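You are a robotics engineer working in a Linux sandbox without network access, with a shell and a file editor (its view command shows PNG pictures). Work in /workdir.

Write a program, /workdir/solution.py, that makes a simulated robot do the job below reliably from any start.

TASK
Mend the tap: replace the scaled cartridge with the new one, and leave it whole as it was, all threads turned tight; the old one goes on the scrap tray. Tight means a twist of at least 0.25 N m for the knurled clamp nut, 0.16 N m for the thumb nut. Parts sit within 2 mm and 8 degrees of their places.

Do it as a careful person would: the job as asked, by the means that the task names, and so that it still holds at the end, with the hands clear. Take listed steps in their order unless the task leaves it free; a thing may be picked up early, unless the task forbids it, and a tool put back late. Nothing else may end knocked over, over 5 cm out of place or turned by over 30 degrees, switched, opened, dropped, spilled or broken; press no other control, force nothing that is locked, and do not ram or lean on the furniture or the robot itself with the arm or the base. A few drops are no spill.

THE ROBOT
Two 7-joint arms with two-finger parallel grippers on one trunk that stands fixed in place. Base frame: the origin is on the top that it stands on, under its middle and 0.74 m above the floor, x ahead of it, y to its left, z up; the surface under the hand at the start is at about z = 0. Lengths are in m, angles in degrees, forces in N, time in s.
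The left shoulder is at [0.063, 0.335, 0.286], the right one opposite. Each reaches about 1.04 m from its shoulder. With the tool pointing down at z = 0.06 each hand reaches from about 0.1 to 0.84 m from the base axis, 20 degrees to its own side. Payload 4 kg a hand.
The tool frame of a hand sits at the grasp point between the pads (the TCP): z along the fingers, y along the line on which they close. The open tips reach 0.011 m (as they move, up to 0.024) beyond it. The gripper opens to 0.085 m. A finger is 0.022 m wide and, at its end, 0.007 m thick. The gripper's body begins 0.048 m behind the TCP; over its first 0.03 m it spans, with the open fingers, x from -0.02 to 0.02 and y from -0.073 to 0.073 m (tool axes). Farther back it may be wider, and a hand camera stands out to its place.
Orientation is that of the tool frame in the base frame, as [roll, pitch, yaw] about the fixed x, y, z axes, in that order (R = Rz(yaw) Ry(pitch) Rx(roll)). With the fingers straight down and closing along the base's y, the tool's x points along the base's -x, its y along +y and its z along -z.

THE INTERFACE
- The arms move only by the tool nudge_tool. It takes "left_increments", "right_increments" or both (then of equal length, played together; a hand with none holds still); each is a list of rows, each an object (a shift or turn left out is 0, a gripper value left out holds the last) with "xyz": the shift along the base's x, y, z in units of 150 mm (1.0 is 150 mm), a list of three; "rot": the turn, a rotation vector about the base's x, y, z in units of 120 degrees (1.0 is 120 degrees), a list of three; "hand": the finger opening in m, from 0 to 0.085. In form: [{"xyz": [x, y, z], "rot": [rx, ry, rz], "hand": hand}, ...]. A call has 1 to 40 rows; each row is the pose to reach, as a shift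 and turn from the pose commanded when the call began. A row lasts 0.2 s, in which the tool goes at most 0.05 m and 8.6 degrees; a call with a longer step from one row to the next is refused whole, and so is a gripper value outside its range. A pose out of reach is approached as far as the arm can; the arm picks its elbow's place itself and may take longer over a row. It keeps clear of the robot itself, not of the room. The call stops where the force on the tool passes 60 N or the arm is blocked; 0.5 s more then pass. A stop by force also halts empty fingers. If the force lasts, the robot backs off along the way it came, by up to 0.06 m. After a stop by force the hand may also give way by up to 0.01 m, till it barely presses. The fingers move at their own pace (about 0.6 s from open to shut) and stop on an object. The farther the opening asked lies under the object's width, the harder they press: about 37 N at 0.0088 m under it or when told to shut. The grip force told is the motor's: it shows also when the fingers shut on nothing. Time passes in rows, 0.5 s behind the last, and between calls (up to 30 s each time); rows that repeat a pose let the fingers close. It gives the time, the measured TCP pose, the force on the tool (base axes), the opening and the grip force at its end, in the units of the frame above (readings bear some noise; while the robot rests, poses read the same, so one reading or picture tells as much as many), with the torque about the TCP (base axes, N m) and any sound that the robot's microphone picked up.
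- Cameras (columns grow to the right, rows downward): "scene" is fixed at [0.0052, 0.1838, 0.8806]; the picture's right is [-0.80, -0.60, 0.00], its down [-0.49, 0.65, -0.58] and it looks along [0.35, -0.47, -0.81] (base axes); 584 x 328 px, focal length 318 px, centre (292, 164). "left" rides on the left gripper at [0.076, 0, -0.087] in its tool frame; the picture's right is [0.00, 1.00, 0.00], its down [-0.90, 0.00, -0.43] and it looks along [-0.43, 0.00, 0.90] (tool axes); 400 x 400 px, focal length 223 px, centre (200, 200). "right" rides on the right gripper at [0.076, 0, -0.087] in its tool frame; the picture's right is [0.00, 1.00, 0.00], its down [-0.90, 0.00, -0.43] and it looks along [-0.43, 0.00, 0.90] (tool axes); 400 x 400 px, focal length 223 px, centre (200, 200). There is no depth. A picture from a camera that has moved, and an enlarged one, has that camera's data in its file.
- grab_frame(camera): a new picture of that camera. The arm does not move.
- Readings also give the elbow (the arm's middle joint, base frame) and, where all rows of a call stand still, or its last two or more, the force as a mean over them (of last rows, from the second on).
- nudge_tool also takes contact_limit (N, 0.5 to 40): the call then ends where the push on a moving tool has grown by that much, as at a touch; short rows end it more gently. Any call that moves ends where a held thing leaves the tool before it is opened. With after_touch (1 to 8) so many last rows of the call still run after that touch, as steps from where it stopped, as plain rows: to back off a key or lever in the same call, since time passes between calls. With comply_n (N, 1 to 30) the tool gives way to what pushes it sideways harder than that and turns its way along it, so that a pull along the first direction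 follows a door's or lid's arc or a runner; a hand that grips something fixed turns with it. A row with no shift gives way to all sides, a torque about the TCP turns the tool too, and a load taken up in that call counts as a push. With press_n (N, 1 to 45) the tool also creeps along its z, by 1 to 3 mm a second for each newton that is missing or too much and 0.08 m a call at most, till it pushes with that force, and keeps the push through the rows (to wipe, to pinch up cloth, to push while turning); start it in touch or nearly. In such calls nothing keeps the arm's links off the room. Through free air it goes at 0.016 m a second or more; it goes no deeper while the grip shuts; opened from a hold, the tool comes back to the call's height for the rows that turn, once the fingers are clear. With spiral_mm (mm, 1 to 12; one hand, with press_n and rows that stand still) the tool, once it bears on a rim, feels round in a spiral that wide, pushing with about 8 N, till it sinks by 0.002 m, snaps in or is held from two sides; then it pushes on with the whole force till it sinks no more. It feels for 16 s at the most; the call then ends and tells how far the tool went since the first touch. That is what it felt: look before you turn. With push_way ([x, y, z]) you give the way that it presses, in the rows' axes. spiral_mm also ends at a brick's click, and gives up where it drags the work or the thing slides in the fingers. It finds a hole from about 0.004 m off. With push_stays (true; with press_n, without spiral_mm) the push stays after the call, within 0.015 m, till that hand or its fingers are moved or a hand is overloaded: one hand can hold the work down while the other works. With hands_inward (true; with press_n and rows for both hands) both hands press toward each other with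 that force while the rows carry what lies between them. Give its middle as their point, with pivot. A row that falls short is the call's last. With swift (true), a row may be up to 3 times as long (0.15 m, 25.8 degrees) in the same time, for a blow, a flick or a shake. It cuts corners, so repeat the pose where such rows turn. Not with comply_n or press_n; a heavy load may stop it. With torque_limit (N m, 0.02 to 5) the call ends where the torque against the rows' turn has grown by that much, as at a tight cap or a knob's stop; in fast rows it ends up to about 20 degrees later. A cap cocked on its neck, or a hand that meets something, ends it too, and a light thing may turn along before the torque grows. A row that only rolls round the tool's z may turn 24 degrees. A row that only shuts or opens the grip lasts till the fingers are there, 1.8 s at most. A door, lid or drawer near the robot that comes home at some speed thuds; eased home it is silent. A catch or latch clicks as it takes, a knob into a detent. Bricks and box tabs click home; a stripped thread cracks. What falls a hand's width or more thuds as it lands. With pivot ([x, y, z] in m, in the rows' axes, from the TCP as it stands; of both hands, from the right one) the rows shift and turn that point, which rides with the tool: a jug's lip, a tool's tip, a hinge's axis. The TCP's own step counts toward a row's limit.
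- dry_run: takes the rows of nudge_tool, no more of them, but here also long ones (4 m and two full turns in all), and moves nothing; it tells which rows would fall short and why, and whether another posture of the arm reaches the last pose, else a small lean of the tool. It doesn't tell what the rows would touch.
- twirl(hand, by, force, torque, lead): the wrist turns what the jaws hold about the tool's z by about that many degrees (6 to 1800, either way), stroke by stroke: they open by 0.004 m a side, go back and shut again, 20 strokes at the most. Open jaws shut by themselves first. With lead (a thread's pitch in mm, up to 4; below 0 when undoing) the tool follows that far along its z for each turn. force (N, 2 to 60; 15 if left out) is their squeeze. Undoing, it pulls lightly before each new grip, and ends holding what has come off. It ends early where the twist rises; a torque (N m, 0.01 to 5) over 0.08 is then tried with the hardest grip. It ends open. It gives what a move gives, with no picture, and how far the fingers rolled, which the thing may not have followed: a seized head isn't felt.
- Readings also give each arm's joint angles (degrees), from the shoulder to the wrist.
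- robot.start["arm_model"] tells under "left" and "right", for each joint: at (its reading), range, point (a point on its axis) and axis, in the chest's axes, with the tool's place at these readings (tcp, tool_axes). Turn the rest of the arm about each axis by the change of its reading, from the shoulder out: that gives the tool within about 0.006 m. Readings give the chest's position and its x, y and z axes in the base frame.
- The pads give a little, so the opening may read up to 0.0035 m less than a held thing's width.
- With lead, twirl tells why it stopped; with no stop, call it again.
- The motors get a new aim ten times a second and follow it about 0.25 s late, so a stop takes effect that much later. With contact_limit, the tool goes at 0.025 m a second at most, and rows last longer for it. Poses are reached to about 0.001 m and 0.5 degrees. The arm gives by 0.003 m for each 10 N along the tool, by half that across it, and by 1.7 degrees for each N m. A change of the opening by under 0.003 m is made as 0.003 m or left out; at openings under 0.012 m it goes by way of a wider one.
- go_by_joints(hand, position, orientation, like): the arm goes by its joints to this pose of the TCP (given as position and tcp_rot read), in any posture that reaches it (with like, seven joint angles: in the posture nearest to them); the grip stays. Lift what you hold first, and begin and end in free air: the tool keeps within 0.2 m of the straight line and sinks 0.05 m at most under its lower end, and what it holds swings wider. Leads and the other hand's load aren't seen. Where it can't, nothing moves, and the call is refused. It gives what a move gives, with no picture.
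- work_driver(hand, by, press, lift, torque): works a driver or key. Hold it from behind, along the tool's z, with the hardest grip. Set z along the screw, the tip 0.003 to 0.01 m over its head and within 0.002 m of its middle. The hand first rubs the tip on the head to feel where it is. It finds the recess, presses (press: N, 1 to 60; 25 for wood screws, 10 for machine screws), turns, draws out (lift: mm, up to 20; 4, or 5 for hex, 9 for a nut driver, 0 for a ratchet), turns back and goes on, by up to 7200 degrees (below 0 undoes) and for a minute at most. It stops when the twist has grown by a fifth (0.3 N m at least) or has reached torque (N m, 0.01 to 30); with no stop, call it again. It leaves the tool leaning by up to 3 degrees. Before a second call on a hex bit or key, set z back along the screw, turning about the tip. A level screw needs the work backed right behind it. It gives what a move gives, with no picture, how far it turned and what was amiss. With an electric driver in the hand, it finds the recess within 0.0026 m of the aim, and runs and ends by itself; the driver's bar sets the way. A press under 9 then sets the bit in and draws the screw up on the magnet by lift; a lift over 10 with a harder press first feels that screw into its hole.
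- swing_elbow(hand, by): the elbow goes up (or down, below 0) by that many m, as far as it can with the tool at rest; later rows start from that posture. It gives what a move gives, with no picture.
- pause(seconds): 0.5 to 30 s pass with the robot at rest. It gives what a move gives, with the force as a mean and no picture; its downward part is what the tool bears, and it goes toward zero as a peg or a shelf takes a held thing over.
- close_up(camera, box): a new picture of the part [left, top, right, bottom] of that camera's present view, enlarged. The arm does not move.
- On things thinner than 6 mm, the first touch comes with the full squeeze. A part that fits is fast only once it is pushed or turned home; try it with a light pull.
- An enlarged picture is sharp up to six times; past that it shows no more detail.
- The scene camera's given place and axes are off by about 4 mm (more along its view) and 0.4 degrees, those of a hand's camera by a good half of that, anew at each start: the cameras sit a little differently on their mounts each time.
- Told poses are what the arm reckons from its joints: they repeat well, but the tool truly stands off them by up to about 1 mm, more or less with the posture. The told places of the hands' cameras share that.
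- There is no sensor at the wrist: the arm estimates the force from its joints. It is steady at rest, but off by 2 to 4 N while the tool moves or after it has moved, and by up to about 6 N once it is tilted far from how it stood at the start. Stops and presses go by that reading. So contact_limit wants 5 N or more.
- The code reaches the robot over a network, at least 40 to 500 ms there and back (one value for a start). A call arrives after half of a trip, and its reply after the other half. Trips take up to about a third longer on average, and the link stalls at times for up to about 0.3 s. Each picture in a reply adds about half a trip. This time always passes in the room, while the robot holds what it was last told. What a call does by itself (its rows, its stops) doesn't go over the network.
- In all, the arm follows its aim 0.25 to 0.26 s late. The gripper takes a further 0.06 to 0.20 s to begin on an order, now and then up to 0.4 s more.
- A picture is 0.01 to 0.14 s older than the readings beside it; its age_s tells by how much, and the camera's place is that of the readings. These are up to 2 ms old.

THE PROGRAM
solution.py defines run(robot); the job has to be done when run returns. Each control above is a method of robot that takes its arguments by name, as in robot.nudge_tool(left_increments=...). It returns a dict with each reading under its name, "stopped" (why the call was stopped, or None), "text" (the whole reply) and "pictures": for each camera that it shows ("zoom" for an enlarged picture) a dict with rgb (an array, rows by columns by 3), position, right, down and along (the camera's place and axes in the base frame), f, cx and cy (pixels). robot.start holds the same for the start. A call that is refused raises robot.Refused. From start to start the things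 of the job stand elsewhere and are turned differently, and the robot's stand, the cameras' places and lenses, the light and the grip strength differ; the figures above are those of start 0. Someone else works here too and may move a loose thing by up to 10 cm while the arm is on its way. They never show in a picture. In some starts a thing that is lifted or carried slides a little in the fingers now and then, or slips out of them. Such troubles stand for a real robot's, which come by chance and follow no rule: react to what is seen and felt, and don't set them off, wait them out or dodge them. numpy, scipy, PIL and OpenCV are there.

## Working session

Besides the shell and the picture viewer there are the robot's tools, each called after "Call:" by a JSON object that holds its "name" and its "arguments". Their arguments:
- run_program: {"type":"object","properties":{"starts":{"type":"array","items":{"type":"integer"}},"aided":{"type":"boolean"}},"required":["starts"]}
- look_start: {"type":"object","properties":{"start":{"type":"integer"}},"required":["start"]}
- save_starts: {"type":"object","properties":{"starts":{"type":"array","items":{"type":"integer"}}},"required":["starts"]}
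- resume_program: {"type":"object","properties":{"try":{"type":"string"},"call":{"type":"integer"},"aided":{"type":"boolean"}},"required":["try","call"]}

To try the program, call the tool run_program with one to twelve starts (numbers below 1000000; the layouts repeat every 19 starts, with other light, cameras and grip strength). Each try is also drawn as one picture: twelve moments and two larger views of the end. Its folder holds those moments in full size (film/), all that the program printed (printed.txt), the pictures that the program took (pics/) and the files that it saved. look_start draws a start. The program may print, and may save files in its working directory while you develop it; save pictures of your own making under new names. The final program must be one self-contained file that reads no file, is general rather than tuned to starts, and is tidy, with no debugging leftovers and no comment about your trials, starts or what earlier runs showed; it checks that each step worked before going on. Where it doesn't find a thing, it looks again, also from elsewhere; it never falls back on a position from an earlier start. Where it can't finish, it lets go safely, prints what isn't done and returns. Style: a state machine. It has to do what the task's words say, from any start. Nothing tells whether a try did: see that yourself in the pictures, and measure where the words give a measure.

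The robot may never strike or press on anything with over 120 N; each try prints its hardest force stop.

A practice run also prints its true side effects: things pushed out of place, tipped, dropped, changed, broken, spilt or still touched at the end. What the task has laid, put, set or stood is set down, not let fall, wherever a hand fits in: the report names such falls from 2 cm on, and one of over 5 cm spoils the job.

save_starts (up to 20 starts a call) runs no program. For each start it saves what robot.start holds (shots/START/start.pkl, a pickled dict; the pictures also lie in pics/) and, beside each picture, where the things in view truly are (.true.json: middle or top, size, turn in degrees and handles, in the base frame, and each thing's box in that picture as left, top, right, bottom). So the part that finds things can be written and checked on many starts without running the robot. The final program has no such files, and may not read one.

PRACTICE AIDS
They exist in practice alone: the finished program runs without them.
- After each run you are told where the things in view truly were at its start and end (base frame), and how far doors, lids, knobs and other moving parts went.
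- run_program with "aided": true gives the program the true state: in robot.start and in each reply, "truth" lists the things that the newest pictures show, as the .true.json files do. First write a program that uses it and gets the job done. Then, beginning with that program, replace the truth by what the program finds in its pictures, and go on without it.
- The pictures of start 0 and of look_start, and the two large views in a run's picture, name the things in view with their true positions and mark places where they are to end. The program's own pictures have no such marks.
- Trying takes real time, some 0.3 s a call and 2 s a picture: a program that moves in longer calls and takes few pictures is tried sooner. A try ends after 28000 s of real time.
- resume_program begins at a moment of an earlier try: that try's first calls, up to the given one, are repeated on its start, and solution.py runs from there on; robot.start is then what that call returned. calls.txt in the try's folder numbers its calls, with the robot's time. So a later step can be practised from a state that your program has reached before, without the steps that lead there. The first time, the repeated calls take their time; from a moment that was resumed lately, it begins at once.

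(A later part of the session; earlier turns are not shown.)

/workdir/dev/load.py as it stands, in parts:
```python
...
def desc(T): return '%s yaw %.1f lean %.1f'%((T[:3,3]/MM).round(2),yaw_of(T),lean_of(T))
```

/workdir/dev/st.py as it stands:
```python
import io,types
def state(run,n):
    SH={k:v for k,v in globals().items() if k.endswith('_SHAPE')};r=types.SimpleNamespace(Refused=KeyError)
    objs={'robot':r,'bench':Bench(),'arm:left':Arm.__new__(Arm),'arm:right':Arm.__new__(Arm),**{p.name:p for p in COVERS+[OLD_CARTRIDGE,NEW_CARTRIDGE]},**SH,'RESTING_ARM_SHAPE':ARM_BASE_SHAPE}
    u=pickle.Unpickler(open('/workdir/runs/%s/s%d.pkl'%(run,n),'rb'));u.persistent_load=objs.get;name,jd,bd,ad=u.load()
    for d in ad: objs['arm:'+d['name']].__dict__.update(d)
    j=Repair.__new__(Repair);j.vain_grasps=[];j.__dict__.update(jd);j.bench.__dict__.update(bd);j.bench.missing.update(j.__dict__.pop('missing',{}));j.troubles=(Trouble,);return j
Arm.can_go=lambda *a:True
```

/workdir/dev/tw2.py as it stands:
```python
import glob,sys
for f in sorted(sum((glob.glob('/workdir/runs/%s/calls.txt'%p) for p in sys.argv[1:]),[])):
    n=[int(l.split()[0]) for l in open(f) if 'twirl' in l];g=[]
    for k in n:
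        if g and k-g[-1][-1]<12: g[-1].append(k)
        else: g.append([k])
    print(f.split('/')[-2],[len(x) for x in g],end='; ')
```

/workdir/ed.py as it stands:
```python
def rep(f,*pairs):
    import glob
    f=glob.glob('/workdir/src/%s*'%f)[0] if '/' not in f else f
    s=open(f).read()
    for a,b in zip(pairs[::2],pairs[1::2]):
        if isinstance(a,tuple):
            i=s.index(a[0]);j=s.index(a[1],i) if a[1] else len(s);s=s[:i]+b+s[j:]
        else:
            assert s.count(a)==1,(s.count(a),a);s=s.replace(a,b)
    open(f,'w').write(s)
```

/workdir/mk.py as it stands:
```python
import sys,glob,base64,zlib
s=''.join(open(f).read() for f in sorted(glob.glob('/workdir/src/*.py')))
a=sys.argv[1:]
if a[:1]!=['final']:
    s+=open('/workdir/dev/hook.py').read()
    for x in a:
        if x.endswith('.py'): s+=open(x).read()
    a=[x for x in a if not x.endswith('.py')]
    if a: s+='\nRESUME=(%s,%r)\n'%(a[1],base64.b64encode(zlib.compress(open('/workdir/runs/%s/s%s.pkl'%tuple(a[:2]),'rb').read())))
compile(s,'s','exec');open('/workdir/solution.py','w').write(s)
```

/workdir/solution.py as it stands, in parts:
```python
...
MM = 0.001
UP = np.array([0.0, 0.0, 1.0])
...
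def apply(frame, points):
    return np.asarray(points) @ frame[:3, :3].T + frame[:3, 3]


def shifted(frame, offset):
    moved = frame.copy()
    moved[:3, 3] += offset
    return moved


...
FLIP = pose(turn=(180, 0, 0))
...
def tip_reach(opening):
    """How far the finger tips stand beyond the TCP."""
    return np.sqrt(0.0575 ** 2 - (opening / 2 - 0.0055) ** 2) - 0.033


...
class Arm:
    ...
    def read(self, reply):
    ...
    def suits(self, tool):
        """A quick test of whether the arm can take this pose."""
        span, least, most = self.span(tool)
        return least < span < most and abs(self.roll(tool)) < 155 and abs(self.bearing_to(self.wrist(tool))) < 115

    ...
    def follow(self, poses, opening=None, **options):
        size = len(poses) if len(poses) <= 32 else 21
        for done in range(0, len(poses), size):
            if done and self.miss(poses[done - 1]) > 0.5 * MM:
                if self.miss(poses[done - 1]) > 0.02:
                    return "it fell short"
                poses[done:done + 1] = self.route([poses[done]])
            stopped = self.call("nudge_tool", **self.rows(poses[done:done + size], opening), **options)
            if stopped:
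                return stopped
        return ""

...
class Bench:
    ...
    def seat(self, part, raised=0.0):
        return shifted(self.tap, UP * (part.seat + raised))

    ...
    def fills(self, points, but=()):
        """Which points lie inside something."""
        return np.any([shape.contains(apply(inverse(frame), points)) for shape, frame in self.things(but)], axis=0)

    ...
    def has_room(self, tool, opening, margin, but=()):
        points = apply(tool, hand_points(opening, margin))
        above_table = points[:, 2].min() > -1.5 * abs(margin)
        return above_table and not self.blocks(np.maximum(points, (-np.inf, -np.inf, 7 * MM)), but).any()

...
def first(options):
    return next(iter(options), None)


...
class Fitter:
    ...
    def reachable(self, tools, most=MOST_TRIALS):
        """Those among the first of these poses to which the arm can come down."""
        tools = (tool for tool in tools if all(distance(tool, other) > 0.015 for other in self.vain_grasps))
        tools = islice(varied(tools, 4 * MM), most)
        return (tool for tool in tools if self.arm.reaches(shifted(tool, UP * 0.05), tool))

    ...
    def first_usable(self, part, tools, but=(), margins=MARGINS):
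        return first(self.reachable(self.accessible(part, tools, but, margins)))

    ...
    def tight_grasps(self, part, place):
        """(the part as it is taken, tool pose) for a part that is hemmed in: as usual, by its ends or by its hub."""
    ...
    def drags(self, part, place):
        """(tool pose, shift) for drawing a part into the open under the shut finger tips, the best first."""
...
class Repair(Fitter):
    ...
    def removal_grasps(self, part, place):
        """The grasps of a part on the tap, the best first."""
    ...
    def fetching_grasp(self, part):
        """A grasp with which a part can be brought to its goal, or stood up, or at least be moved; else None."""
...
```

```bash
cd /workdir && cat > /tmp/d.py <<'E'
exec(open('/workdir/dev/load.py').read());exec(open('/workdir/dev/st.py').read())
import re
D=lambda g: None if g is None else desc(g@FLIP)
for run in ('061_start574','061_start562','061_start565','061_start568','061_start572','057_start70131','048_start306','048_start303'):
    for n,name in re.findall(r'== #(\d+) t\d+ (pull_out|fetch|take_off)',open('runs/%s/log.txt'%run).read()):
        j=state(run,int(n));p=j.part
        if name=='pull_out':
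            g=first(j.tight_grasps(p,j.bench.places[p]));o=(g and (g[0].width,D(g[1])), not g and first(j.drags(p,j.bench.places[p])) is not None)
        elif name=='fetch': o=D(j.fetching_grasp(p))
        elif run[:3]=='048': o=D(j.first_usable(p,j.removal_grasps(p,j.bench.seat(p)),['tap']))
        else: continue
        print(run,n,name,p.name,o)
E
python /tmp/d.py > /tmp/before.txt; python - <<'E'
from ed import rep
rep('50',('''        """Whether there is room for the hand to come down to this pose, and''','''    def reachable('''),'''        """Whether there is room for the hand to come down to this pose, and to shut there on nothing but the part."""
        but = (part, *but)
        between = UP * (tip_reach(part.width) - 5 * MM) + np.linspace(-0.5, 0.5, 20)[:, None] * (0, part.opening, 0)
        way = [(shifted(tool, UP * lift), part.opening) for lift in (0, 0.025, 0.05)] + [(tool, part.width)]
        return (all(self.arm.suits(each) and self.bench.has_room(each, opening, margin, but) for each, opening in way)
                and not self.bench.fills(apply(tool, between), but).any())

''')
E
python /tmp/d.py > /tmp/after.txt; wc -l /tmp/after.txt; diff /tmp/before.txt /tmp/after.txt; python mk.py final && python dev/lint.py; cp solution.py dev/final2.py; md5sum solution.py; grep -n 'open(\|pickle\|truth\|_log' solution.py; awk 'length>120' solution.py | wc -l
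```

```text
42 /tmp/after.txt
2c2
< 061_start574 340 pull_out scaled cartridge ((0.064, '[133.95  26.19  33.47] yaw 69.1 lean 0.0'), False)
---
> 061_start574 340 pull_out scaled cartridge (None, True)
11c11
< 061_start565 340 pull_out scaled cartridge ((0.064, '[ 240.7  -294.52   33.62] yaw -86.3 lean 0.0'), False)
---
> 061_start565 340 pull_out scaled cartridge (None, True)
unused top ['run']
Trouble unused []
Shape unused []
Part unused []
View unused []
Arm unused []
Bench unused []
Fitter unused []
Repair unused []
attrs set, unread set()
2101 lines; [196, 77, 0, 0]
1c30bab96550f9ccfb193468bc454de9  solution.py
0
```

```bash
cd /workdir && md5sum solution.py dev/final2.py dev/final1.py && wc -l solution.py && python dev/lint.py && ls -d tries/* 2>/dev/null | tail -5; ls
```

```text
1c30bab96550f9ccfb193468bc454de9  solution.py
1c30bab96550f9ccfb193468bc454de9  dev/final2.py
7378826640f9ce80ffd5490fa8f69eac  dev/final1.py
2100 solution.py
unused top ['run']
Trouble unused []
Shape unused []
Part unused []
View unused []
Arm unused []
Bench unused []
Fitter unused []
Repair unused []
attrs set, unread set()
2101 lines; [196, 77, 0, 0]
cl.sh
dev
ed.py
lg.sh
mk.py
mkm.py
mont.py
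pics
pp.py
pv.py
runs
shots
solution.py
src
start0
tools_list.py
v
```

Call:
{"name": "run_program", "arguments": {"starts": [600,601,602,603,604,605,606,607,608,609,610,611]}}

```text
start 600: the program ran to its end; ended at 1006 s after 572 calls; force stops 0; side effects: none; picture: runs/062_start600/film.png
truly, at the start (base frame, m): new cartridge middle [0.218, -0.03, 0.036], turned -90.0 degrees; tap lever middle [0.22, -0.19, 0.149], turned -90.0 degrees; dome cover middle [0.258, -0.19, 0.12], turned -90.0 degrees; thumb nut middle [0.258, -0.19, 0.159], turned -90.0 degrees; scrap tray middle [0.201, -0.442, 0.014], turned -39.0 degrees; mixer tap leaflet middle [0.521, -0.176, 0.133], turned -106.0 degrees; yellow whale t-shirt middle [0.554, -0.597, 0.033], its own corners (two of the hem, then the upper outer ends) [[0.642, -0.562, 0.013], [0.56, -0.557, 0.002], [0.477, -0.529, 0.004], [0.589, -0.689, 0.001]], the middle of its top edge [0.473, -0.635, 0.006], 21% lying open
truly, at the end (base frame, m): tap lever middle [0.222, -0.189, 0.149], turned -89.0 degrees; dome cover middle [0.259, -0.189, 0.12], turned 83.0 degrees; thumb nut middle [0.259, -0.189, 0.159], turned 61.0 degrees; scaled cartridge middle [0.202, -0.442, 0.036], turned 41.0 degrees; scrap tray middle [0.201, -0.442, 0.014], turned -39.0 degrees
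The tap is mended.

start 601: the program ran to its end; ended at 1016 s after 501 calls; force stops 0; side effects: none; picture: runs/062_start601/film.png
truly, at the start (base frame, m): new cartridge middle [0.188, 0.022, 0.036], turned -83.0 degrees; tap lever middle [0.171, -0.14, 0.149], turned -90.0 degrees; dome cover middle [0.208, -0.14, 0.12], turned -90.0 degrees; thumb nut middle [0.208, -0.14, 0.159], turned -90.0 degrees; scrap tray middle [0.208, -0.353, 0.014], turned 126.0 degrees; mixer tap leaflet middle [0.51, -0.128, 0.133], turned -95.0 degrees; yellow whale t-shirt middle [0.504, -0.547, 0.033], its own corners (two of the hem, then the upper outer ends) [[0.593, -0.512, 0.013], [0.51, -0.507, 0.002], [0.427, -0.479, 0.004], [0.54, -0.639, 0.001]], the middle of its top edge [0.423, -0.585, 0.006], 21% lying open; folded blue t-shirt middle [0.494, 0.244, 0.03], turned 91.0 degrees; folded grey t-shirt middle [0.498, 0.252, 0.01], turned 89.0 degrees
truly, at the end (base frame, m): tap lever middle [0.171, -0.139, 0.149], turned -90.0 degrees; dome cover middle [0.208, -0.139, 0.12], turned 93.0 degrees; thumb nut middle [0.208, -0.139, 0.159], turned 170.0 degrees; scaled cartridge middle [0.209, -0.352, 0.036], turned -154.0 degrees; scrap tray middle [0.208, -0.353, 0.014], turned 126.0 degrees
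The tap is mended.

start 602: the program ran to its end; ended at 1065 s after 509 calls; force stops 0; side effects: none; picture: runs/062_start602/film.png
truly, at the start (base frame, m): new cartridge middle [0.224, 0.074, 0.036], turned -85.0 degrees; tap lever middle [0.221, -0.09, 0.149], turned -90.0 degrees; dome cover middle [0.258, -0.09, 0.12], turned -90.0 degrees; thumb nut middle [0.258, -0.09, 0.159], turned -90.0 degrees; scrap tray middle [0.266, -0.301, 0.014], turned 65.0 degrees; mixer tap leaflet middle [0.514, -0.173, 0.133], turned -82.0 degrees; yellow whale t-shirt middle [0.554, -0.497, 0.033], its own corners (two of the hem, then the upper outer ends) [[0.643, -0.462, 0.013], [0.56, -0.457, 0.002], [0.477, -0.429, 0.004], [0.59, -0.589, 0.001]], the middle of its top edge [0.473, -0.535, 0.006], 21% lying open; spare mixer tap middle [0.241, -0.09, 0.058], turned -90.0 degrees; folded blue t-shirt middle [0.544, 0.294, 0.03], turned 91.0 degrees
truly, at the end (base frame, m): tap lever middle [0.221, -0.089, 0.149], turned -90.0 degrees; dome cover middle [0.258, -0.089, 0.12], turned 83.0 degrees; thumb nut middle [0.258, -0.089, 0.159], turned 48.0 degrees; scaled cartridge middle [0.268, -0.302, 0.036], turned 64.0 degrees; scrap tray middle [0.266, -0.301, 0.014], turned 65.0 degrees
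The tap is mended.

start 603: the program ran to its end; ended at 964 s after 494 calls; force stops 0; side effects: none; picture: runs/062_start603/film.png
truly, at the start (base frame, m): new cartridge middle [0.218, 0.07, 0.036], turned -90.0 degrees; tap lever middle [0.221, -0.09, 0.149], turned -90.0 degrees; dome cover middle [0.258, -0.09, 0.12], turned -90.0 degrees; thumb nut middle [0.258, -0.09, 0.159], turned -90.0 degrees; scrap tray middle [0.206, -0.341, 0.014], turned 83.0 degrees; mixer tap leaflet middle [0.507, -0.074, 0.133], turned -101.0 degrees; folded blue t-shirt middle [0.544, 0.294, 0.03], turned 91.0 degrees; yellow whale t-shirt middle [0.554, -0.497, 0.033], its own corners (two of the hem, then the upper outer ends) [[0.643, -0.462, 0.013], [0.56, -0.457, 0.002], [0.477, -0.429, 0.004], [0.59, -0.589, 0.001]], the middle of its top edge [0.473, -0.535, 0.006], 21% lying open; folded grey t-shirt middle [0.548, 0.302, 0.01], turned 89.0 degrees; spare mixer tap middle [0.241, -0.09, 0.058], turned -90.0 degrees
truly, at the end (base frame, m): tap lever middle [0.223, -0.088, 0.149], turned -92.0 degrees; dome cover middle [0.26, -0.088, 0.12], turned -68.0 degrees; thumb nut middle [0.26, -0.088, 0.159], turned -173.0 degrees; scaled cartridge middle [0.207, -0.343, 0.036], turned -2.0 degrees; scrap tray middle [0.206, -0.341, 0.014], turned 83.0 degrees
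The tap is mended.

start 604: the program ran to its end; ended at 1000 s after 567 calls; force stops 0; side effects: none; picture: runs/062_start604/film.png
truly, at the start (base frame, m): new cartridge middle [0.236, 0.069, 0.036], turned -98.0 degrees; tap lever middle [0.221, -0.09, 0.149], turned -90.0 degrees; dome cover middle [0.258, -0.09, 0.12], turned -90.0 degrees; thumb nut middle [0.258, -0.09, 0.159], turned -90.0 degrees; scrap tray middle [0.218, -0.333, 0.014], turned 40.0 degrees; yellow whale t-shirt middle [0.554, -0.497, 0.033], its own corners (two of the hem, then the upper outer ends) [[0.643, -0.462, 0.013], [0.56, -0.457, 0.002], [0.477, -0.429, 0.004], [0.59, -0.589, 0.001]], the middle of its top edge [0.473, -0.535, 0.006], 21% lying open; mixer tap leaflet middle [0.56, -0.048, 0.133], turned -88.0 degrees; spare mixer tap middle [0.241, -0.09, 0.058], turned -90.0 degrees
truly, at the end (base frame, m): tap lever middle [0.222, -0.089, 0.149], turned -91.0 degrees; dome cover middle [0.259, -0.089, 0.12], turned 89.0 degrees; thumb nut middle [0.259, -0.089, 0.159], turned -169.0 degrees; scaled cartridge middle [0.22, -0.335, 0.036], turned 39.0 degrees; scrap tray middle [0.218, -0.333, 0.014], turned 40.0 degrees
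take_off (lever): it slipped out of the fingers
fetch (clamp nut): it slipped out of the fingers
The tap is mended.

start 605: the program ran to its end; ended at 1069 s after 537 calls; force stops 0; side effects: none; picture: runs/062_start605/film.png
truly, at the start (base frame, m): new cartridge middle [0.173, -0.038, 0.036], turned -97.0 degrees; tap lever middle [0.171, -0.19, 0.149], turned -90.0 degrees; dome cover middle [0.208, -0.19, 0.12], turned -90.0 degrees; thumb nut middle [0.208, -0.19, 0.159], turned -90.0 degrees; scrap tray middle [0.204, -0.371, 0.014], turned 161.0 degrees; mixer tap leaflet middle [0.464, -0.228, 0.133], turned -82.0 degrees; yellow whale t-shirt middle [0.504, -0.597, 0.033], its own corners (two of the hem, then the upper outer ends) [[0.593, -0.562, 0.013], [0.51, -0.557, 0.002], [0.427, -0.529, 0.004], [0.54, -0.689, 0.001]], the middle of its top edge [0.423, -0.635, 0.006], 21% lying open; folded blue t-shirt middle [0.494, 0.194, 0.03], turned 91.0 degrees; folded grey t-shirt middle [0.498, 0.202, 0.01], turned 89.0 degrees
truly, at the end (base frame, m): tap lever middle [0.171, -0.19, 0.149], turned -90.0 degrees; dome cover middle [0.208, -0.19, 0.12], turned 87.0 degrees; thumb nut middle [0.208, -0.19, 0.159], turned 134.0 degrees; scaled cartridge middle [0.203, -0.37, 0.036], turned -134.0 degrees; scrap tray middle [0.204, -0.371, 0.014], turned 161.0 degrees
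fetch (thumb nut): the fingers did not close on it
The tap is mended.

start 606: the program ran to its end; ended at 1188 s after 685 calls; force stops 0; side effects: none; picture: runs/062_start606/film.png
truly, at the start (base frame, m): new cartridge middle [0.183, 0.069, 0.036], turned -82.0 degrees; tap lever middle [0.17, -0.09, 0.149], turned -90.0 degrees; dome cover middle [0.208, -0.09, 0.12], turned -90.0 degrees; thumb nut middle [0.208, -0.09, 0.159], turned -90.0 degrees; scrap tray middle [0.202, -0.311, 0.014], turned -81.0 degrees; mixer tap leaflet middle [0.495, -0.153, 0.133], turned -88.0 degrees; yellow whale t-shirt middle [0.504, -0.497, 0.033], its own corners (two of the hem, then the upper outer ends) [[0.592, -0.462, 0.013], [0.51, -0.457, 0.002], [0.427, -0.429, 0.004], [0.539, -0.589, 0.001]], the middle of its top edge [0.423, -0.535, 0.006], 21% lying open; folded blue t-shirt middle [0.494, 0.294, 0.03], turned 91.0 degrees; folded grey t-shirt middle [0.498, 0.301, 0.01], turned 89.0 degrees; spare mixer tap middle [0.19, -0.09, 0.058], turned -90.0 degrees
truly, at the end (base frame, m): tap lever middle [0.172, -0.088, 0.149], turned -91.0 degrees; dome cover middle [0.209, -0.088, 0.12], turned -88.0 degrees; thumb nut middle [0.209, -0.088, 0.159], turned 65.0 degrees; scaled cartridge middle [0.204, -0.311, 0.036], turned 45.0 degrees; scrap tray middle [0.202, -0.311, 0.014], turned -81.0 degrees
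put_down (clamp nut): it slipped out of the fingers
fetch (clamp nut): it slipped out of the fingers
fetch (dome cover): it is not where it was
The tap is mended.

start 607: the program ran to its end; ended at 939 s after 505 calls; force stops 0; side effects: none; picture: runs/062_start607/film.png
truly, at the start (base frame, m): new cartridge middle [0.271, 0.014, 0.036], turned -99.0 degrees; tap lever middle [0.271, -0.14, 0.149], turned -90.0 degrees; dome cover middle [0.308, -0.14, 0.12], turned -90.0 degrees; thumb nut middle [0.308, -0.14, 0.159], turned -90.0 degrees; scrap tray middle [0.214, -0.397, 0.014], turned 178.0 degrees; mixer tap leaflet middle [0.61, -0.122, 0.133], turned -94.0 degrees; spare mixer tap middle [0.291, -0.14, 0.058], turned -90.0 degrees; blue spares tray middle [0.276, 0.034, 0.006], turned -99.0 degrees; folded blue t-shirt middle [0.594, 0.244, 0.03], turned 91.0 degrees; folded grey t-shirt middle [0.598, 0.252, 0.01], turned 89.0 degrees; yellow whale t-shirt middle [0.604, -0.547, 0.033], its own corners (two of the hem, then the upper outer ends) [[0.693, -0.511, 0.013], [0.61, -0.507, 0.002], [0.527, -0.479, 0.004], [0.64, -0.639, 0.001]], the middle of its top edge [0.523, -0.585, 0.006], 21% lying open
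truly, at the end (base frame, m): scaled cartridge middle [0.214, -0.384, 0.036], turned -146.0 degrees; scrap tray middle [0.214, -0.397, 0.014], turned 178.0 degrees
The tap is mended.

start 608: the program ran to its end; ended at 1078 s after 515 calls; force stops 0; side effects: none; picture: runs/062_start608/film.png
truly, at the start (base frame, m): new cartridge middle [0.266, 0.008, 0.036], turned -88.0 degrees; tap lever middle [0.271, -0.14, 0.149], turned -90.0 degrees; dome cover middle [0.308, -0.14, 0.12], turned -90.0 degrees; thumb nut middle [0.308, -0.14, 0.159], turned -90.0 degrees; scrap tray middle [0.248, -0.362, 0.014], turned -21.0 degrees; mixer tap leaflet middle [0.561, -0.24, 0.133], turned -91.0 degrees; spare mixer tap middle [0.291, -0.14, 0.058], turned -90.0 degrees; blue spares tray middle [0.267, 0.028, 0.006], turned -88.0 degrees; folded blue t-shirt middle [0.594, 0.244, 0.03], turned 91.0 degrees
truly, at the end (base frame, m): tap lever middle [0.273, -0.136, 0.149], turned -89.0 degrees; dome cover middle [0.31, -0.136, 0.12], turned 89.0 degrees; thumb nut middle [0.31, -0.136, 0.159], turned 160.0 degrees; scaled cartridge middle [0.247, -0.361, 0.036], turned -140.0 degrees; scrap tray middle [0.248, -0.362, 0.014], turned -21.0 degrees
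The tap is mended.

start 609: the program ran to its end; ended at 1115 s after 527 calls; force stops 0; side effects: none; picture: runs/062_start609/film.png
truly, at the start (base frame, m): new cartridge middle [0.171, 0.06, 0.036], turned -93.0 degrees; tap lever middle [0.17, -0.09, 0.149], turned -90.0 degrees; dome cover middle [0.208, -0.09, 0.12], turned -90.0 degrees; thumb nut middle [0.208, -0.09, 0.159], turned -90.0 degrees; scrap tray middle [0.185, -0.251, 0.014], turned 84.0 degrees; mixer tap leaflet middle [0.475, -0.115, 0.133], turned -103.0 degrees; yellow whale t-shirt middle [0.504, -0.497, 0.033], its own corners (two of the hem, then the upper outer ends) [[0.592, -0.462, 0.013], [0.51, -0.457, 0.002], [0.427, -0.429, 0.004], [0.539, -0.589, 0.001]], the middle of its top edge [0.423, -0.535, 0.006], 21% lying open; folded blue t-shirt middle [0.494, 0.294, 0.03], turned 91.0 degrees
truly, at the end (base frame, m): tap lever middle [0.171, -0.089, 0.149], turned -92.0 degrees; dome cover middle [0.208, -0.09, 0.12], turned 8.0 degrees; thumb nut middle [0.208, -0.09, 0.159], turned -158.0 degrees; scaled cartridge middle [0.187, -0.251, 0.036], turned 104.0 degrees; scrap tray middle [0.185, -0.251, 0.014], turned 84.0 degrees
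fetch (thumb nut): the fingers did not close on it
The tap is mended.

start 610: the program ran to its end; ended at 1064 s after 517 calls; force stops 0; side effects: none; picture: runs/062_start610/film.png
truly, at the start (base frame, m): new cartridge middle [0.419, 0.3, 0.036], turned -136.0 degrees; tap lever middle [0.304, 0.205, 0.149], turned -135.0 degrees; dome cover middle [0.331, 0.178, 0.12], turned -135.0 degrees; thumb nut middle [0.331, 0.178, 0.159], turned -135.0 degrees; scrap tray middle [0.161, 0.115, 0.014], turned -86.0 degrees; mixer tap leaflet middle [0.499, -0.013, 0.133], turned -136.0 degrees; spare mixer tap middle [0.319, 0.191, 0.058], turned -135.0 degrees; blue spares tray middle [0.434, 0.313, 0.006], turned -136.0 degrees
truly, at the end (base frame, m): new cartridge middle [0.33, 0.179, 0.128], turned -136.0 degrees; tap lever middle [0.305, 0.205, 0.149], turned -136.0 degrees; dome cover middle [0.331, 0.178, 0.12], turned 116.0 degrees; thumb nut middle [0.331, 0.178, 0.159], turned 17.0 degrees; scaled cartridge middle [0.163, 0.115, 0.036], turned 61.0 degrees; scrap tray middle [0.161, 0.115, 0.014], turned -86.0 degrees
The tap is mended.

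start 611: the program ran to its end; ended at 1132 s after 583 calls; force stops 0; side effects: none; picture: runs/062_start611/film.png
truly, at the start (base frame, m): new cartridge middle [0.241, 0.363, 0.036], turned -87.0 degrees; tap lever middle [0.22, 0.21, 0.149], turned -90.0 degrees; dome cover middle [0.258, 0.21, 0.12], turned -90.0 degrees; thumb nut middle [0.258, 0.21, 0.159], turned -90.0 degrees; scrap tray middle [0.164, -0.004, 0.014], turned 171.0 degrees; mixer tap leaflet middle [0.511, 0.212, 0.133], turned -85.0 degrees; spare mixer tap middle [0.24, 0.21, 0.058], turned -90.0 degrees; yellow whale t-shirt middle [0.554, -0.197, 0.033], its own corners (two of the hem, then the upper outer ends) [[0.643, -0.162, 0.013], [0.56, -0.157, 0.002], [0.477, -0.129, 0.004], [0.59, -0.289, 0.001]], the middle of its top edge [0.473, -0.235, 0.006], 21% lying open; folded blue t-shirt middle [0.543, 0.594, 0.03], turned 91.0 degrees; blue spares tray middle [0.242, 0.383, 0.006], turned -87.0 degrees; folded grey t-shirt middle [0.548, 0.602, 0.01], turned 89.0 degrees
truly, at the end (base frame, m): new cartridge middle [0.256, 0.21, 0.128], turned -91.0 degrees; tap lever middle [0.221, 0.21, 0.149], turned -91.0 degrees; dome cover middle [0.258, 0.21, 0.12], turned 162.0 degrees; thumb nut middle [0.258, 0.21, 0.159], turned 56.0 degrees; scaled cartridge middle [0.167, -0.003, 0.036], turned 133.0 degrees; scrap tray middle [0.164, -0.004, 0.014], turned 171.0 degrees
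take_off (dome cover): it slipped out of the fingers
fetch (clamp nut): the fingers did not close on it
The tap is mended.
```

View /workdir/runs/062_start607/film.png

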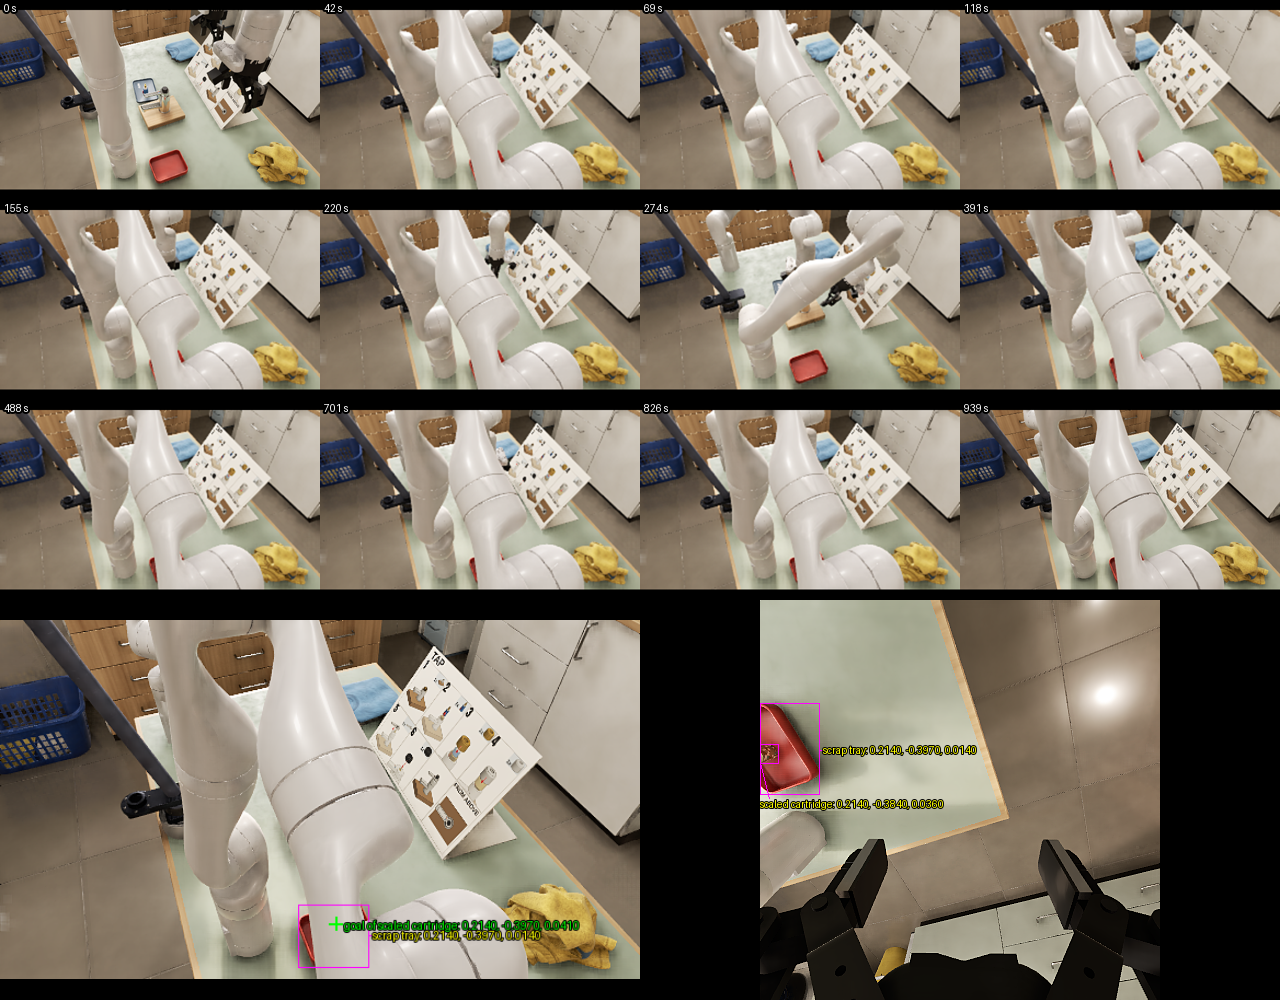

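```bash
cd /workdir && python dev/tw2.py '062_*'; ls runs/062_start607 runs/062_start607/film; ls runs/062_start607/pics | tail -12; grep -n twirl runs/062_start607/calls.txt | cut -c1-220
```

```text
062_start600 [3, 3]; 062_start601 [2, 3]; 062_start602 [3, 3]; 062_start603 [3, 3]; 062_start604 [2, 3]; 062_start605 [2, 5]; 062_start606 [2, 3]; 062_start607 [3, 3]; 062_start608 [4, 3]; 062_start609 [3, 3]; 062_start610 [2, 6]; 062_start611 [4, 3]; runs/062_start607:
calls.txt
film
film.png
pics
printed.txt
solution.py

runs/062_start607/film:
00_0s.png
01_42s.png
02_69s.png
03_118s.png
04_155s.png
05_220s.png
06_274s.png
07_391s.png
08_488s.png
09_701s.png
10_826s.png
11_939s.png
509_zoom.json
509_zoom.png
510_zoom.json
510_zoom.png
542_zoom.json
542_zoom.png
546_zoom.json
546_zoom.png
549_left.json
549_left.png
552_zoom.json
552_zoom.png
344:344 588.0 s twirl
347:347 631.2 s twirl
351:351 650.9 s twirl
477:477 826.0 s twirl
480:480 868.6 s twirl
482:482 905.1 s twirl
```

```bash
cd /workdir && python - <<'E'
from PIL import Image
import glob,os
ims=[]
for r in ['607','605','610']:
    fs=sorted(glob.glob(f'runs/062_start{r}/pics/*.png'),key=lambda f:int(os.path.basename(f).split('_')[0]))
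    print(r,[os.path.basename(f) for f in fs[-4:]])
    ims+= [Image.open(f).convert('RGB').resize((360,360)) for f in fs[-4:]]
W=Image.new('RGB',(1440,1080))
for i,im in enumerate(ims): W.paste(im,((i%4)*360,(i//4)*360))
W.save('v/a.png')
E
for r in 605 610; do echo == $r; tail -n 62 runs/062_start$r/calls.txt | tr '\n' ';' | sed 's/nudge_tool/n/g'; echo; done; grep -n "def tighten" -A75 solution.py | head -150
```

```text
607 ['542_zoom.png', '546_zoom.png', '549_left.png', '552_zoom.png']
605 ['578_zoom.png', '581_zoom.png', '584_left.png', '587_zoom.png']
610 ['557_zoom.png', '560_zoom.png', '563_right.png', '566_zoom.png']
== 605
476 842.8 s dry_run;477 843.0 s dry_run;478 848.4 s n;479 848.6 s grab_frame;480 848.9 s close_up;481 849.7 s close_up;482 850.1 s dry_run;483 850.2 s dry_run;484 851.9 s n;485 852.7 s n;486 853.5 s n;487 854.4 s n;488 857.1 s n;489 858.1 s n;490 859.4 s n;491 859.6 s dry_run;492 862.0 s n;493 864.3 s n;494 900.9 s twirl;495 906.1 s n;496 907.0 s n;497 907.9 s n;498 944.5 s twirl;499 949.8 s n;500 950.8 s n;501 951.6 s n;502 982.5 s twirl;503 986.3 s n;504 987.9 s n;505 995.6 s n;506 996.8 s n;507 1008.6 s twirl;508 1009.7 s n;509 1010.5 s n;510 1011.3 s n;511 1012.3 s n;512 1021.2 s n;513 1022.2 s n;514 1034.1 s twirl;515 1035.1 s n;516 1036.0 s n;517 1036.8 s n;518 1038.0 s n;519 1040.8 s n;520 1042.0 s n;521 1043.5 s n;522 1043.6 s dry_run;523 1045.5 s n;524 1045.6 s close_up;525 1045.9 s dry_run;526 1050.5 s n;527 1050.7 s close_up;528 1051.4 s dry_run;529 1054.7 s n;530 1054.8 s grab_frame;531 1055.3 s dry_run;532 1057.3 s n;533 1057.5 s close_up;534 1057.9 s dry_run;535 1064.6 s n;536 1064.8 s dry_run;537 1069.2 s n;
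== 610
456 819.9 s close_up;457 820.7 s close_up;458 821.1 s dry_run;459 821.3 s dry_run;460 822.9 s n;461 823.8 s n;462 824.7 s n;463 825.5 s n;464 828.2 s n;465 829.2 s n;466 830.3 s n;467 830.4 s dry_run;468 832.5 s n;469 833.3 s n;470 834.2 s n;471 836.5 s n;472 873.0 s twirl;473 878.4 s n;474 915.2 s twirl;475 920.5 s n;476 921.4 s n;477 952.2 s twirl;478 956.3 s n;479 957.1 s n;480 958.0 s n;481 959.0 s n;482 969.1 s n;483 970.1 s n;484 982.2 s twirl;485 983.3 s n;486 984.1 s n;487 985.0 s n;488 986.1 s n;489 994.9 s n;490 996.0 s n;491 1007.9 s twirl;492 1008.9 s n;493 1010.2 s n;494 1019.5 s n;495 1020.5 s n;496 1032.5 s twirl;497 1033.8 s n;498 1035.0 s n;499 1036.6 s n;500 1037.7 s n;501 1039.3 s n;502 1039.4 s dry_run;503 1041.5 s n;504 1041.7 s close_up;505 1041.9 s dry_run;506 1046.6 s n;507 1046.7 s close_up;508 1047.5 s dry_run;509 1050.7 s n;510 1050.9 s grab_frame;511 1051.4 s dry_run;512 1053.6 s n;513 1053.8 s close_up;514 1054.2 s dry_run;515 1059.9 s n;516 1060.1 s dry_run;517 1064.3 s n;
```

View /workdir/v/a.png

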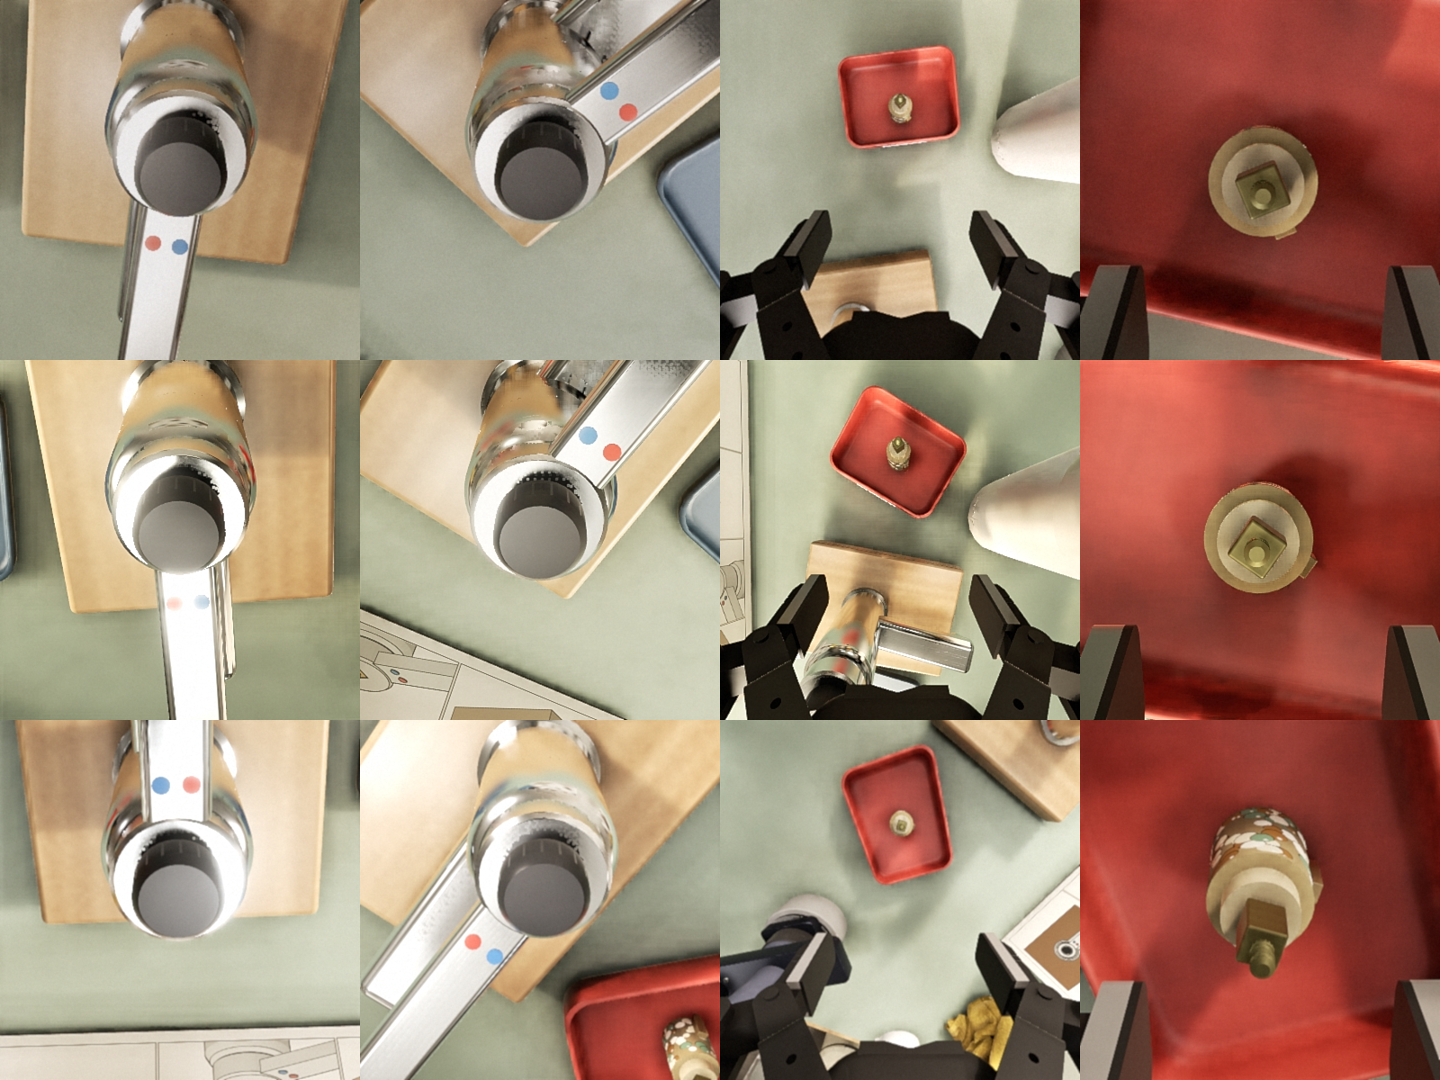

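```bash
cd /workdir && md5sum solution.py && grep -n "twirl" solution.py; grep -n "def " solution.py | sed -n 1,200p | awk '{printf "%s %s; ", $1, $3}' | sed 's/(self,*//g'
```

```text
1c30bab96550f9ccfb193468bc454de9  solution.py
2024:            stopped = arm.call("twirl", hand=arm.name, by=540, lead=part.pitch, force=30, torque=part.torque)
31:def ; 35:def ; 39:def ; 43:def ; 47:def ; 51:def 0,; 59:def ; 63:def points):; 67:def offset):; 73:def z):; 77:def ; 81:def ; 86:def ; 90:def ; 94:def ; 99:def other):; 107:def azimuth,; 119:def ; 133: __add__; 137: moved; 140: carried(points,; 148: contains; 151: without; 156: unhidden; 160: outline; 168:def ; 174:def height):; 179:def ; 183:def pitch=1.2):; 192:def x1,; 197:def x1,; 202:def bore=((-1,; 207: inside(points):; 213: flanks(eye):; 222:def height,; 228: horizon(eye):; 238:def shape):; 242:def length,; 314: opening):; 317: middle; 320: levels; 323: laid; 327: lies; 350:def ; 358:def ; 363:def ; 374:def zero,; 378:def pixels,; 389: __init__; 399: ignore; 403: eye_in; 406: project; 410: pixels):; 413: on_plane; 417: scale; 421: shows; 435: gradients):; 442: edge_field; 461: colour; 474: plain_patches):; 485:def shape,; 497:def shape,; 516:def pitch,; 522:def turn):; 527:def angles):; 531:def ; 535:def apart):; 544:def shape,; 556:def shape,; 594:def ; 598:def ; 606:def shape,; 612:def shape,; 623:def part,; 633:def part,; 644:def spot,; 653:def found):; 659:def spot,; 667:def tap):; 669: clear_of_dome(points):; 681:def part,; 683: redness(candidate):; 697:def frame):; 703:def colour,; 726:def near):; 736:def near):; 738: misfits(unknowns):; 758:def ; 765: __init__; 777: read; 786: call; 798: wrist; 801: bearing_to; 804: roll; 807: span; 813: suits; 818: drawn_in; 823: ways; 829: can_go; 835: reaches; 840: route; 842: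 coordinates(tool,; 856: rows; 866: follow; 878: miss; 881: move; 891: rise; 894: tangled):; 899: untangle):; 914: feel; 918: twist; 924: press; 927: set_fingers; 933: viewpoint; 938: look; 964:def points):; 968:def margin):; 979:def ; 987: __init__):; 996: seat; 999: top):; 1003: maybe_on_tap):; 1007: things; 1017: fills; 1021: blocks; 1025: has_room; 1030: floor; 1036: open_spots; 1042: explained; 1049: shown; 1058: chart; 1074: footprints):; 1077: elbow_room):; 1081: over_scrap_tray; 1085: in_scrap_tray; 1088: litter):; 1106:def point,; 1113:def ; 1118:def grip):; 1127:def grip):; 1136:def place,; 1141:def tool):; 1146:def ; 1150:def ; 1154:def apart):; 1166: __init__; 1177: way_to; 1184: blocked(tool):; 1188: lifted(way):; 1200: travel; 1207: rest; 1216: upright_tools; 1219: go_look; 1234: survey; 1243: two_views; 1249: find_tray; 1257: check_scrap_tray; 1264: check_tap):; 1279: locate_tap; 1290: holds_lever_upside_down):; 1293: check_grip):; 1313: check_place; 1324: measure; 1339: examine; 1351: likely_spots; 1364: look_round; 1374: grasps; 1388: has_access; 1396: reachable; 1402: accessible; 1406: first_usable; 1409: laying; 1416: scrap_pose; 1423: mounting_pose; 1430: parking_spots):; 1444: parking_poses; 1449: room_at(points):; 1458: tight_grasps; 1474: drags; 1493: can_right; 1496: righting_grasps; 1504: in_helpers_way; 1509: helpers_side):; 1512: holding_poses; 1525: reach_for; 1532: close_on; 1539: comes_along):; 1545: now_holding; 1551: let_go):; 1560: touch_down; 1568: leave_lying):; 1573: steady_tap):; 1589: leave_tap):; 1611: __init__; 1622: run):; 1638: failed; 1641: choose; 1645: next_state):; 1673: lose; 1683: find_tap):; 
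```

```bash
cd /workdir && sed -n 914,932p solution.py; sed -n 1975,2100p solution.py
```

```text
    def feel(self, goal, limit=TOUCH, step=2 * MM):
        """Creep toward a pose; tells whether something was touched on the way."""
        return bool(self.follow(self.route([goal], step), contact_limit=limit))

    def twist(self, angle, step, limit, pitch=0.0):
        """Turn about the vertical, following a thread; tells whether the torque grew to the limit."""
        angles = np.linspace(0, angle, round(abs(angle) / step) + 1)[1:]
        poses = [shifted(turned_by(self.tool, UP * each), UP * each / 360 * pitch * MM) for each in angles]
        return bool(self.follow(poses, torque_limit=limit))

    def press(self, force, rows=5, **options):
        return self.follow([self.tool] * rows, press_n=force, push_way=[0, 0, -1], **options)

    def set_fingers(self, opening):
        self.least_opening = None
        self.follow([self.tool], opening)

    # ---- looking

            self.locate_tap([tool], (2,))
            self.check_grip()
            tool = self.mounting_pose(part, self.grip)
        self.regrip = tool is None or self.failed(self.set_on) % 2 == 1
        if tool is None:
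            hub_ahead = self.grip[2, 0] < -0.4
            return self.turn_lever_over if self.holds_lever_upside_down() and hub_ahead else self.next_state()
        above = shifted(tool, UP * ((SPINDLE_TOP if bench.stack else COLLAR_TOP) + 7 * MM - part.seat - part.ride))
        self.travel(shifted(above, UP * 0.012))
        arm.move(above, within=0.25 * MM)
        arm.feel(shifted(tool, -UP * (part.ride + 3 * MM)))
        if arm.tool[2, 3] - tool[2, 3] > 2.5 * MM:
            arm.press(12, spiral_mm=3)
        if arm.tool[2, 3] - tool[2, 3] > 2.5 * MM:
            raise Trouble("it does not go on")
        if part.push_fit:
            arm.press(15)
        bench.stack.append(part)
        self.loose, self.regrip = True, False
        self.let_go()
        return self.next_state()

    def fasten(self):
        """Screw or press the topmost part home, and see that it is there."""
        part, seat = self.part, self.bench.seat(self.part)
        if self.failed(self.fasten):
            self.locate_tap([], opening=OPEN)
            seat = self.bench.seat(part)
        try:
            if part.pitch:
                self.screw_down(part, seat)
            elif part is DOME:
                self.press_home(seat)
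            score, place = self.measure(part)
            off = inverse(seat) @ place
            if score < SEEN or off[2, 3] > 1.5 * MM or lean_of(off) > 6 or (part.keyed and abs(yaw_of(off)) > 6):
                raise Trouble("it is not home")
        except self.troubles:
            self.lose(part, seat)
            raise
        self.loose = False
        return self.next_state()

    def screw_down(self, part, seat):
        arm = self.arm
        tool = pinch(part, apply(seat, part.grip + UP * PAD), arm.bearing_to(seat[:3, 3]) + 80, 0)
        self.reach_for(part, shifted(seat, UP * part.ride), shifted(tool, UP * part.ride))
        stops = 0
        for _ in range(8):
            stopped = arm.call("twirl", hand=arm.name, by=540, lead=part.pitch, force=30, torque=part.torque)
            stops = stops + 1 if "torque" in stopped else 0
            arm.move(shifted(tool, UP * np.clip(arm.tool[2, 3] - tool[2, 3], 0, part.ride)), within=0.5 * MM)
            if stopped:
                self.close_on(part)
                tight = arm.twist(-10, 0.35, part.torque) or stops == 4  # a weak grip slips on a tight nut
                arm.set_fingers(part.opening)
                if tight:
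                    return arm.rise(0.05, step=0.015)
        raise Trouble("it does not get tight")

    def press_home(self, seat):
        """Press the dome down with a finger tip on either side of the spindle."""
        arm, opening = self.arm, 0.0215
        tool = tool_pose(apply(seat, UP * (DOME.height + tip_reach(opening))), azimuth_of(arm.tool))
        self.travel(shifted(tool, UP * 0.04), opening, within=0.4 * MM)
        arm.feel(shifted(tool, -UP * 3 * MM), step=3 * MM)
        if arm.miss(tool) < 6 * MM:
            arm.press(45)
        arm.set_fingers(0.04)
        arm.rise(0.045, step=0.015)

    # ---- the end, and trouble

    def inspect(self):
        """See that the old cartridge is still in the scrap tray, and clear the hands."""
        self.check_scrap_tray([])
        if not self.check_place(OLD_CARTRIDGE, []):
            self.lose(OLD_CARTRIDGE, self.bench.places[OLD_CARTRIDGE])
        if not self.bench.in_scrap_tray(OLD_CARTRIDGE):
            return self.next_state()
        self.rest(self.arm)
        print("The tap is mended.")
        return None

    def recover(self):
        """Get the hands clear after a step has failed."""
        arm = self.arm
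        if self.held and not arm.least_opening:
            self.lose(self.held, arm.tool @ self.grip)
            self.fallen.add(self.held)
            self.held, self.regrip = None, False
        if not self.held:
            self.unchecked = list(self.bench.places)
            arm.set_fingers(max(arm.opening, self.part.opening) if self.part else OPEN)
        self.leave_tap()
        over_tap = self.bench.tap is not None and norm((arm.tool[:3, 3] - self.bench.top())[:2]) < 0.06
        lift = (0.225 if over_tap else 0.1) - arm.tool[2, 3]
        if lift > 0:
            arm.follow(arm.route([shifted(arm.tool, UP * lift)], 6 * MM))
        arm.untangle()
        return self.next_state()

    def give_up(self):
        """Put down what is held, clear the hands and tell what is left to do."""
        def park():
            if self.held and (tool := first(self.reachable(self.parking_poses(self.held, self.grip)))) is not None:
                self.touch_down(tool)
                self.leave_lying()

        def set_down_here():
            if self.held and self.arm.feel(at_height(self.arm.tool, 0), step=4 * MM):
                self.let_go()

        for step in (self.leave_tap, park, park, set_down_here, partial(self.rest, self.arm)):
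            with suppress(*self.troubles):
                step()
        stack = [] if OLD_CARTRIDGE in self.bench.stack else self.bench.stack
        fitted = len(stack) - (self.loose or self.askew is not None) if stack else 0
        undone = [f"fit the {part.name}" for part in MENDED[fitted:]]
        if not self.bench.in_scrap_tray(OLD_CARTRIDGE):
            undone.insert(0, "bring the scaled cartridge to the scrap tray")
        print("Not done:", "; ".join(undone) or "the last check")


def run(robot):
    Repair(robot).run()
```

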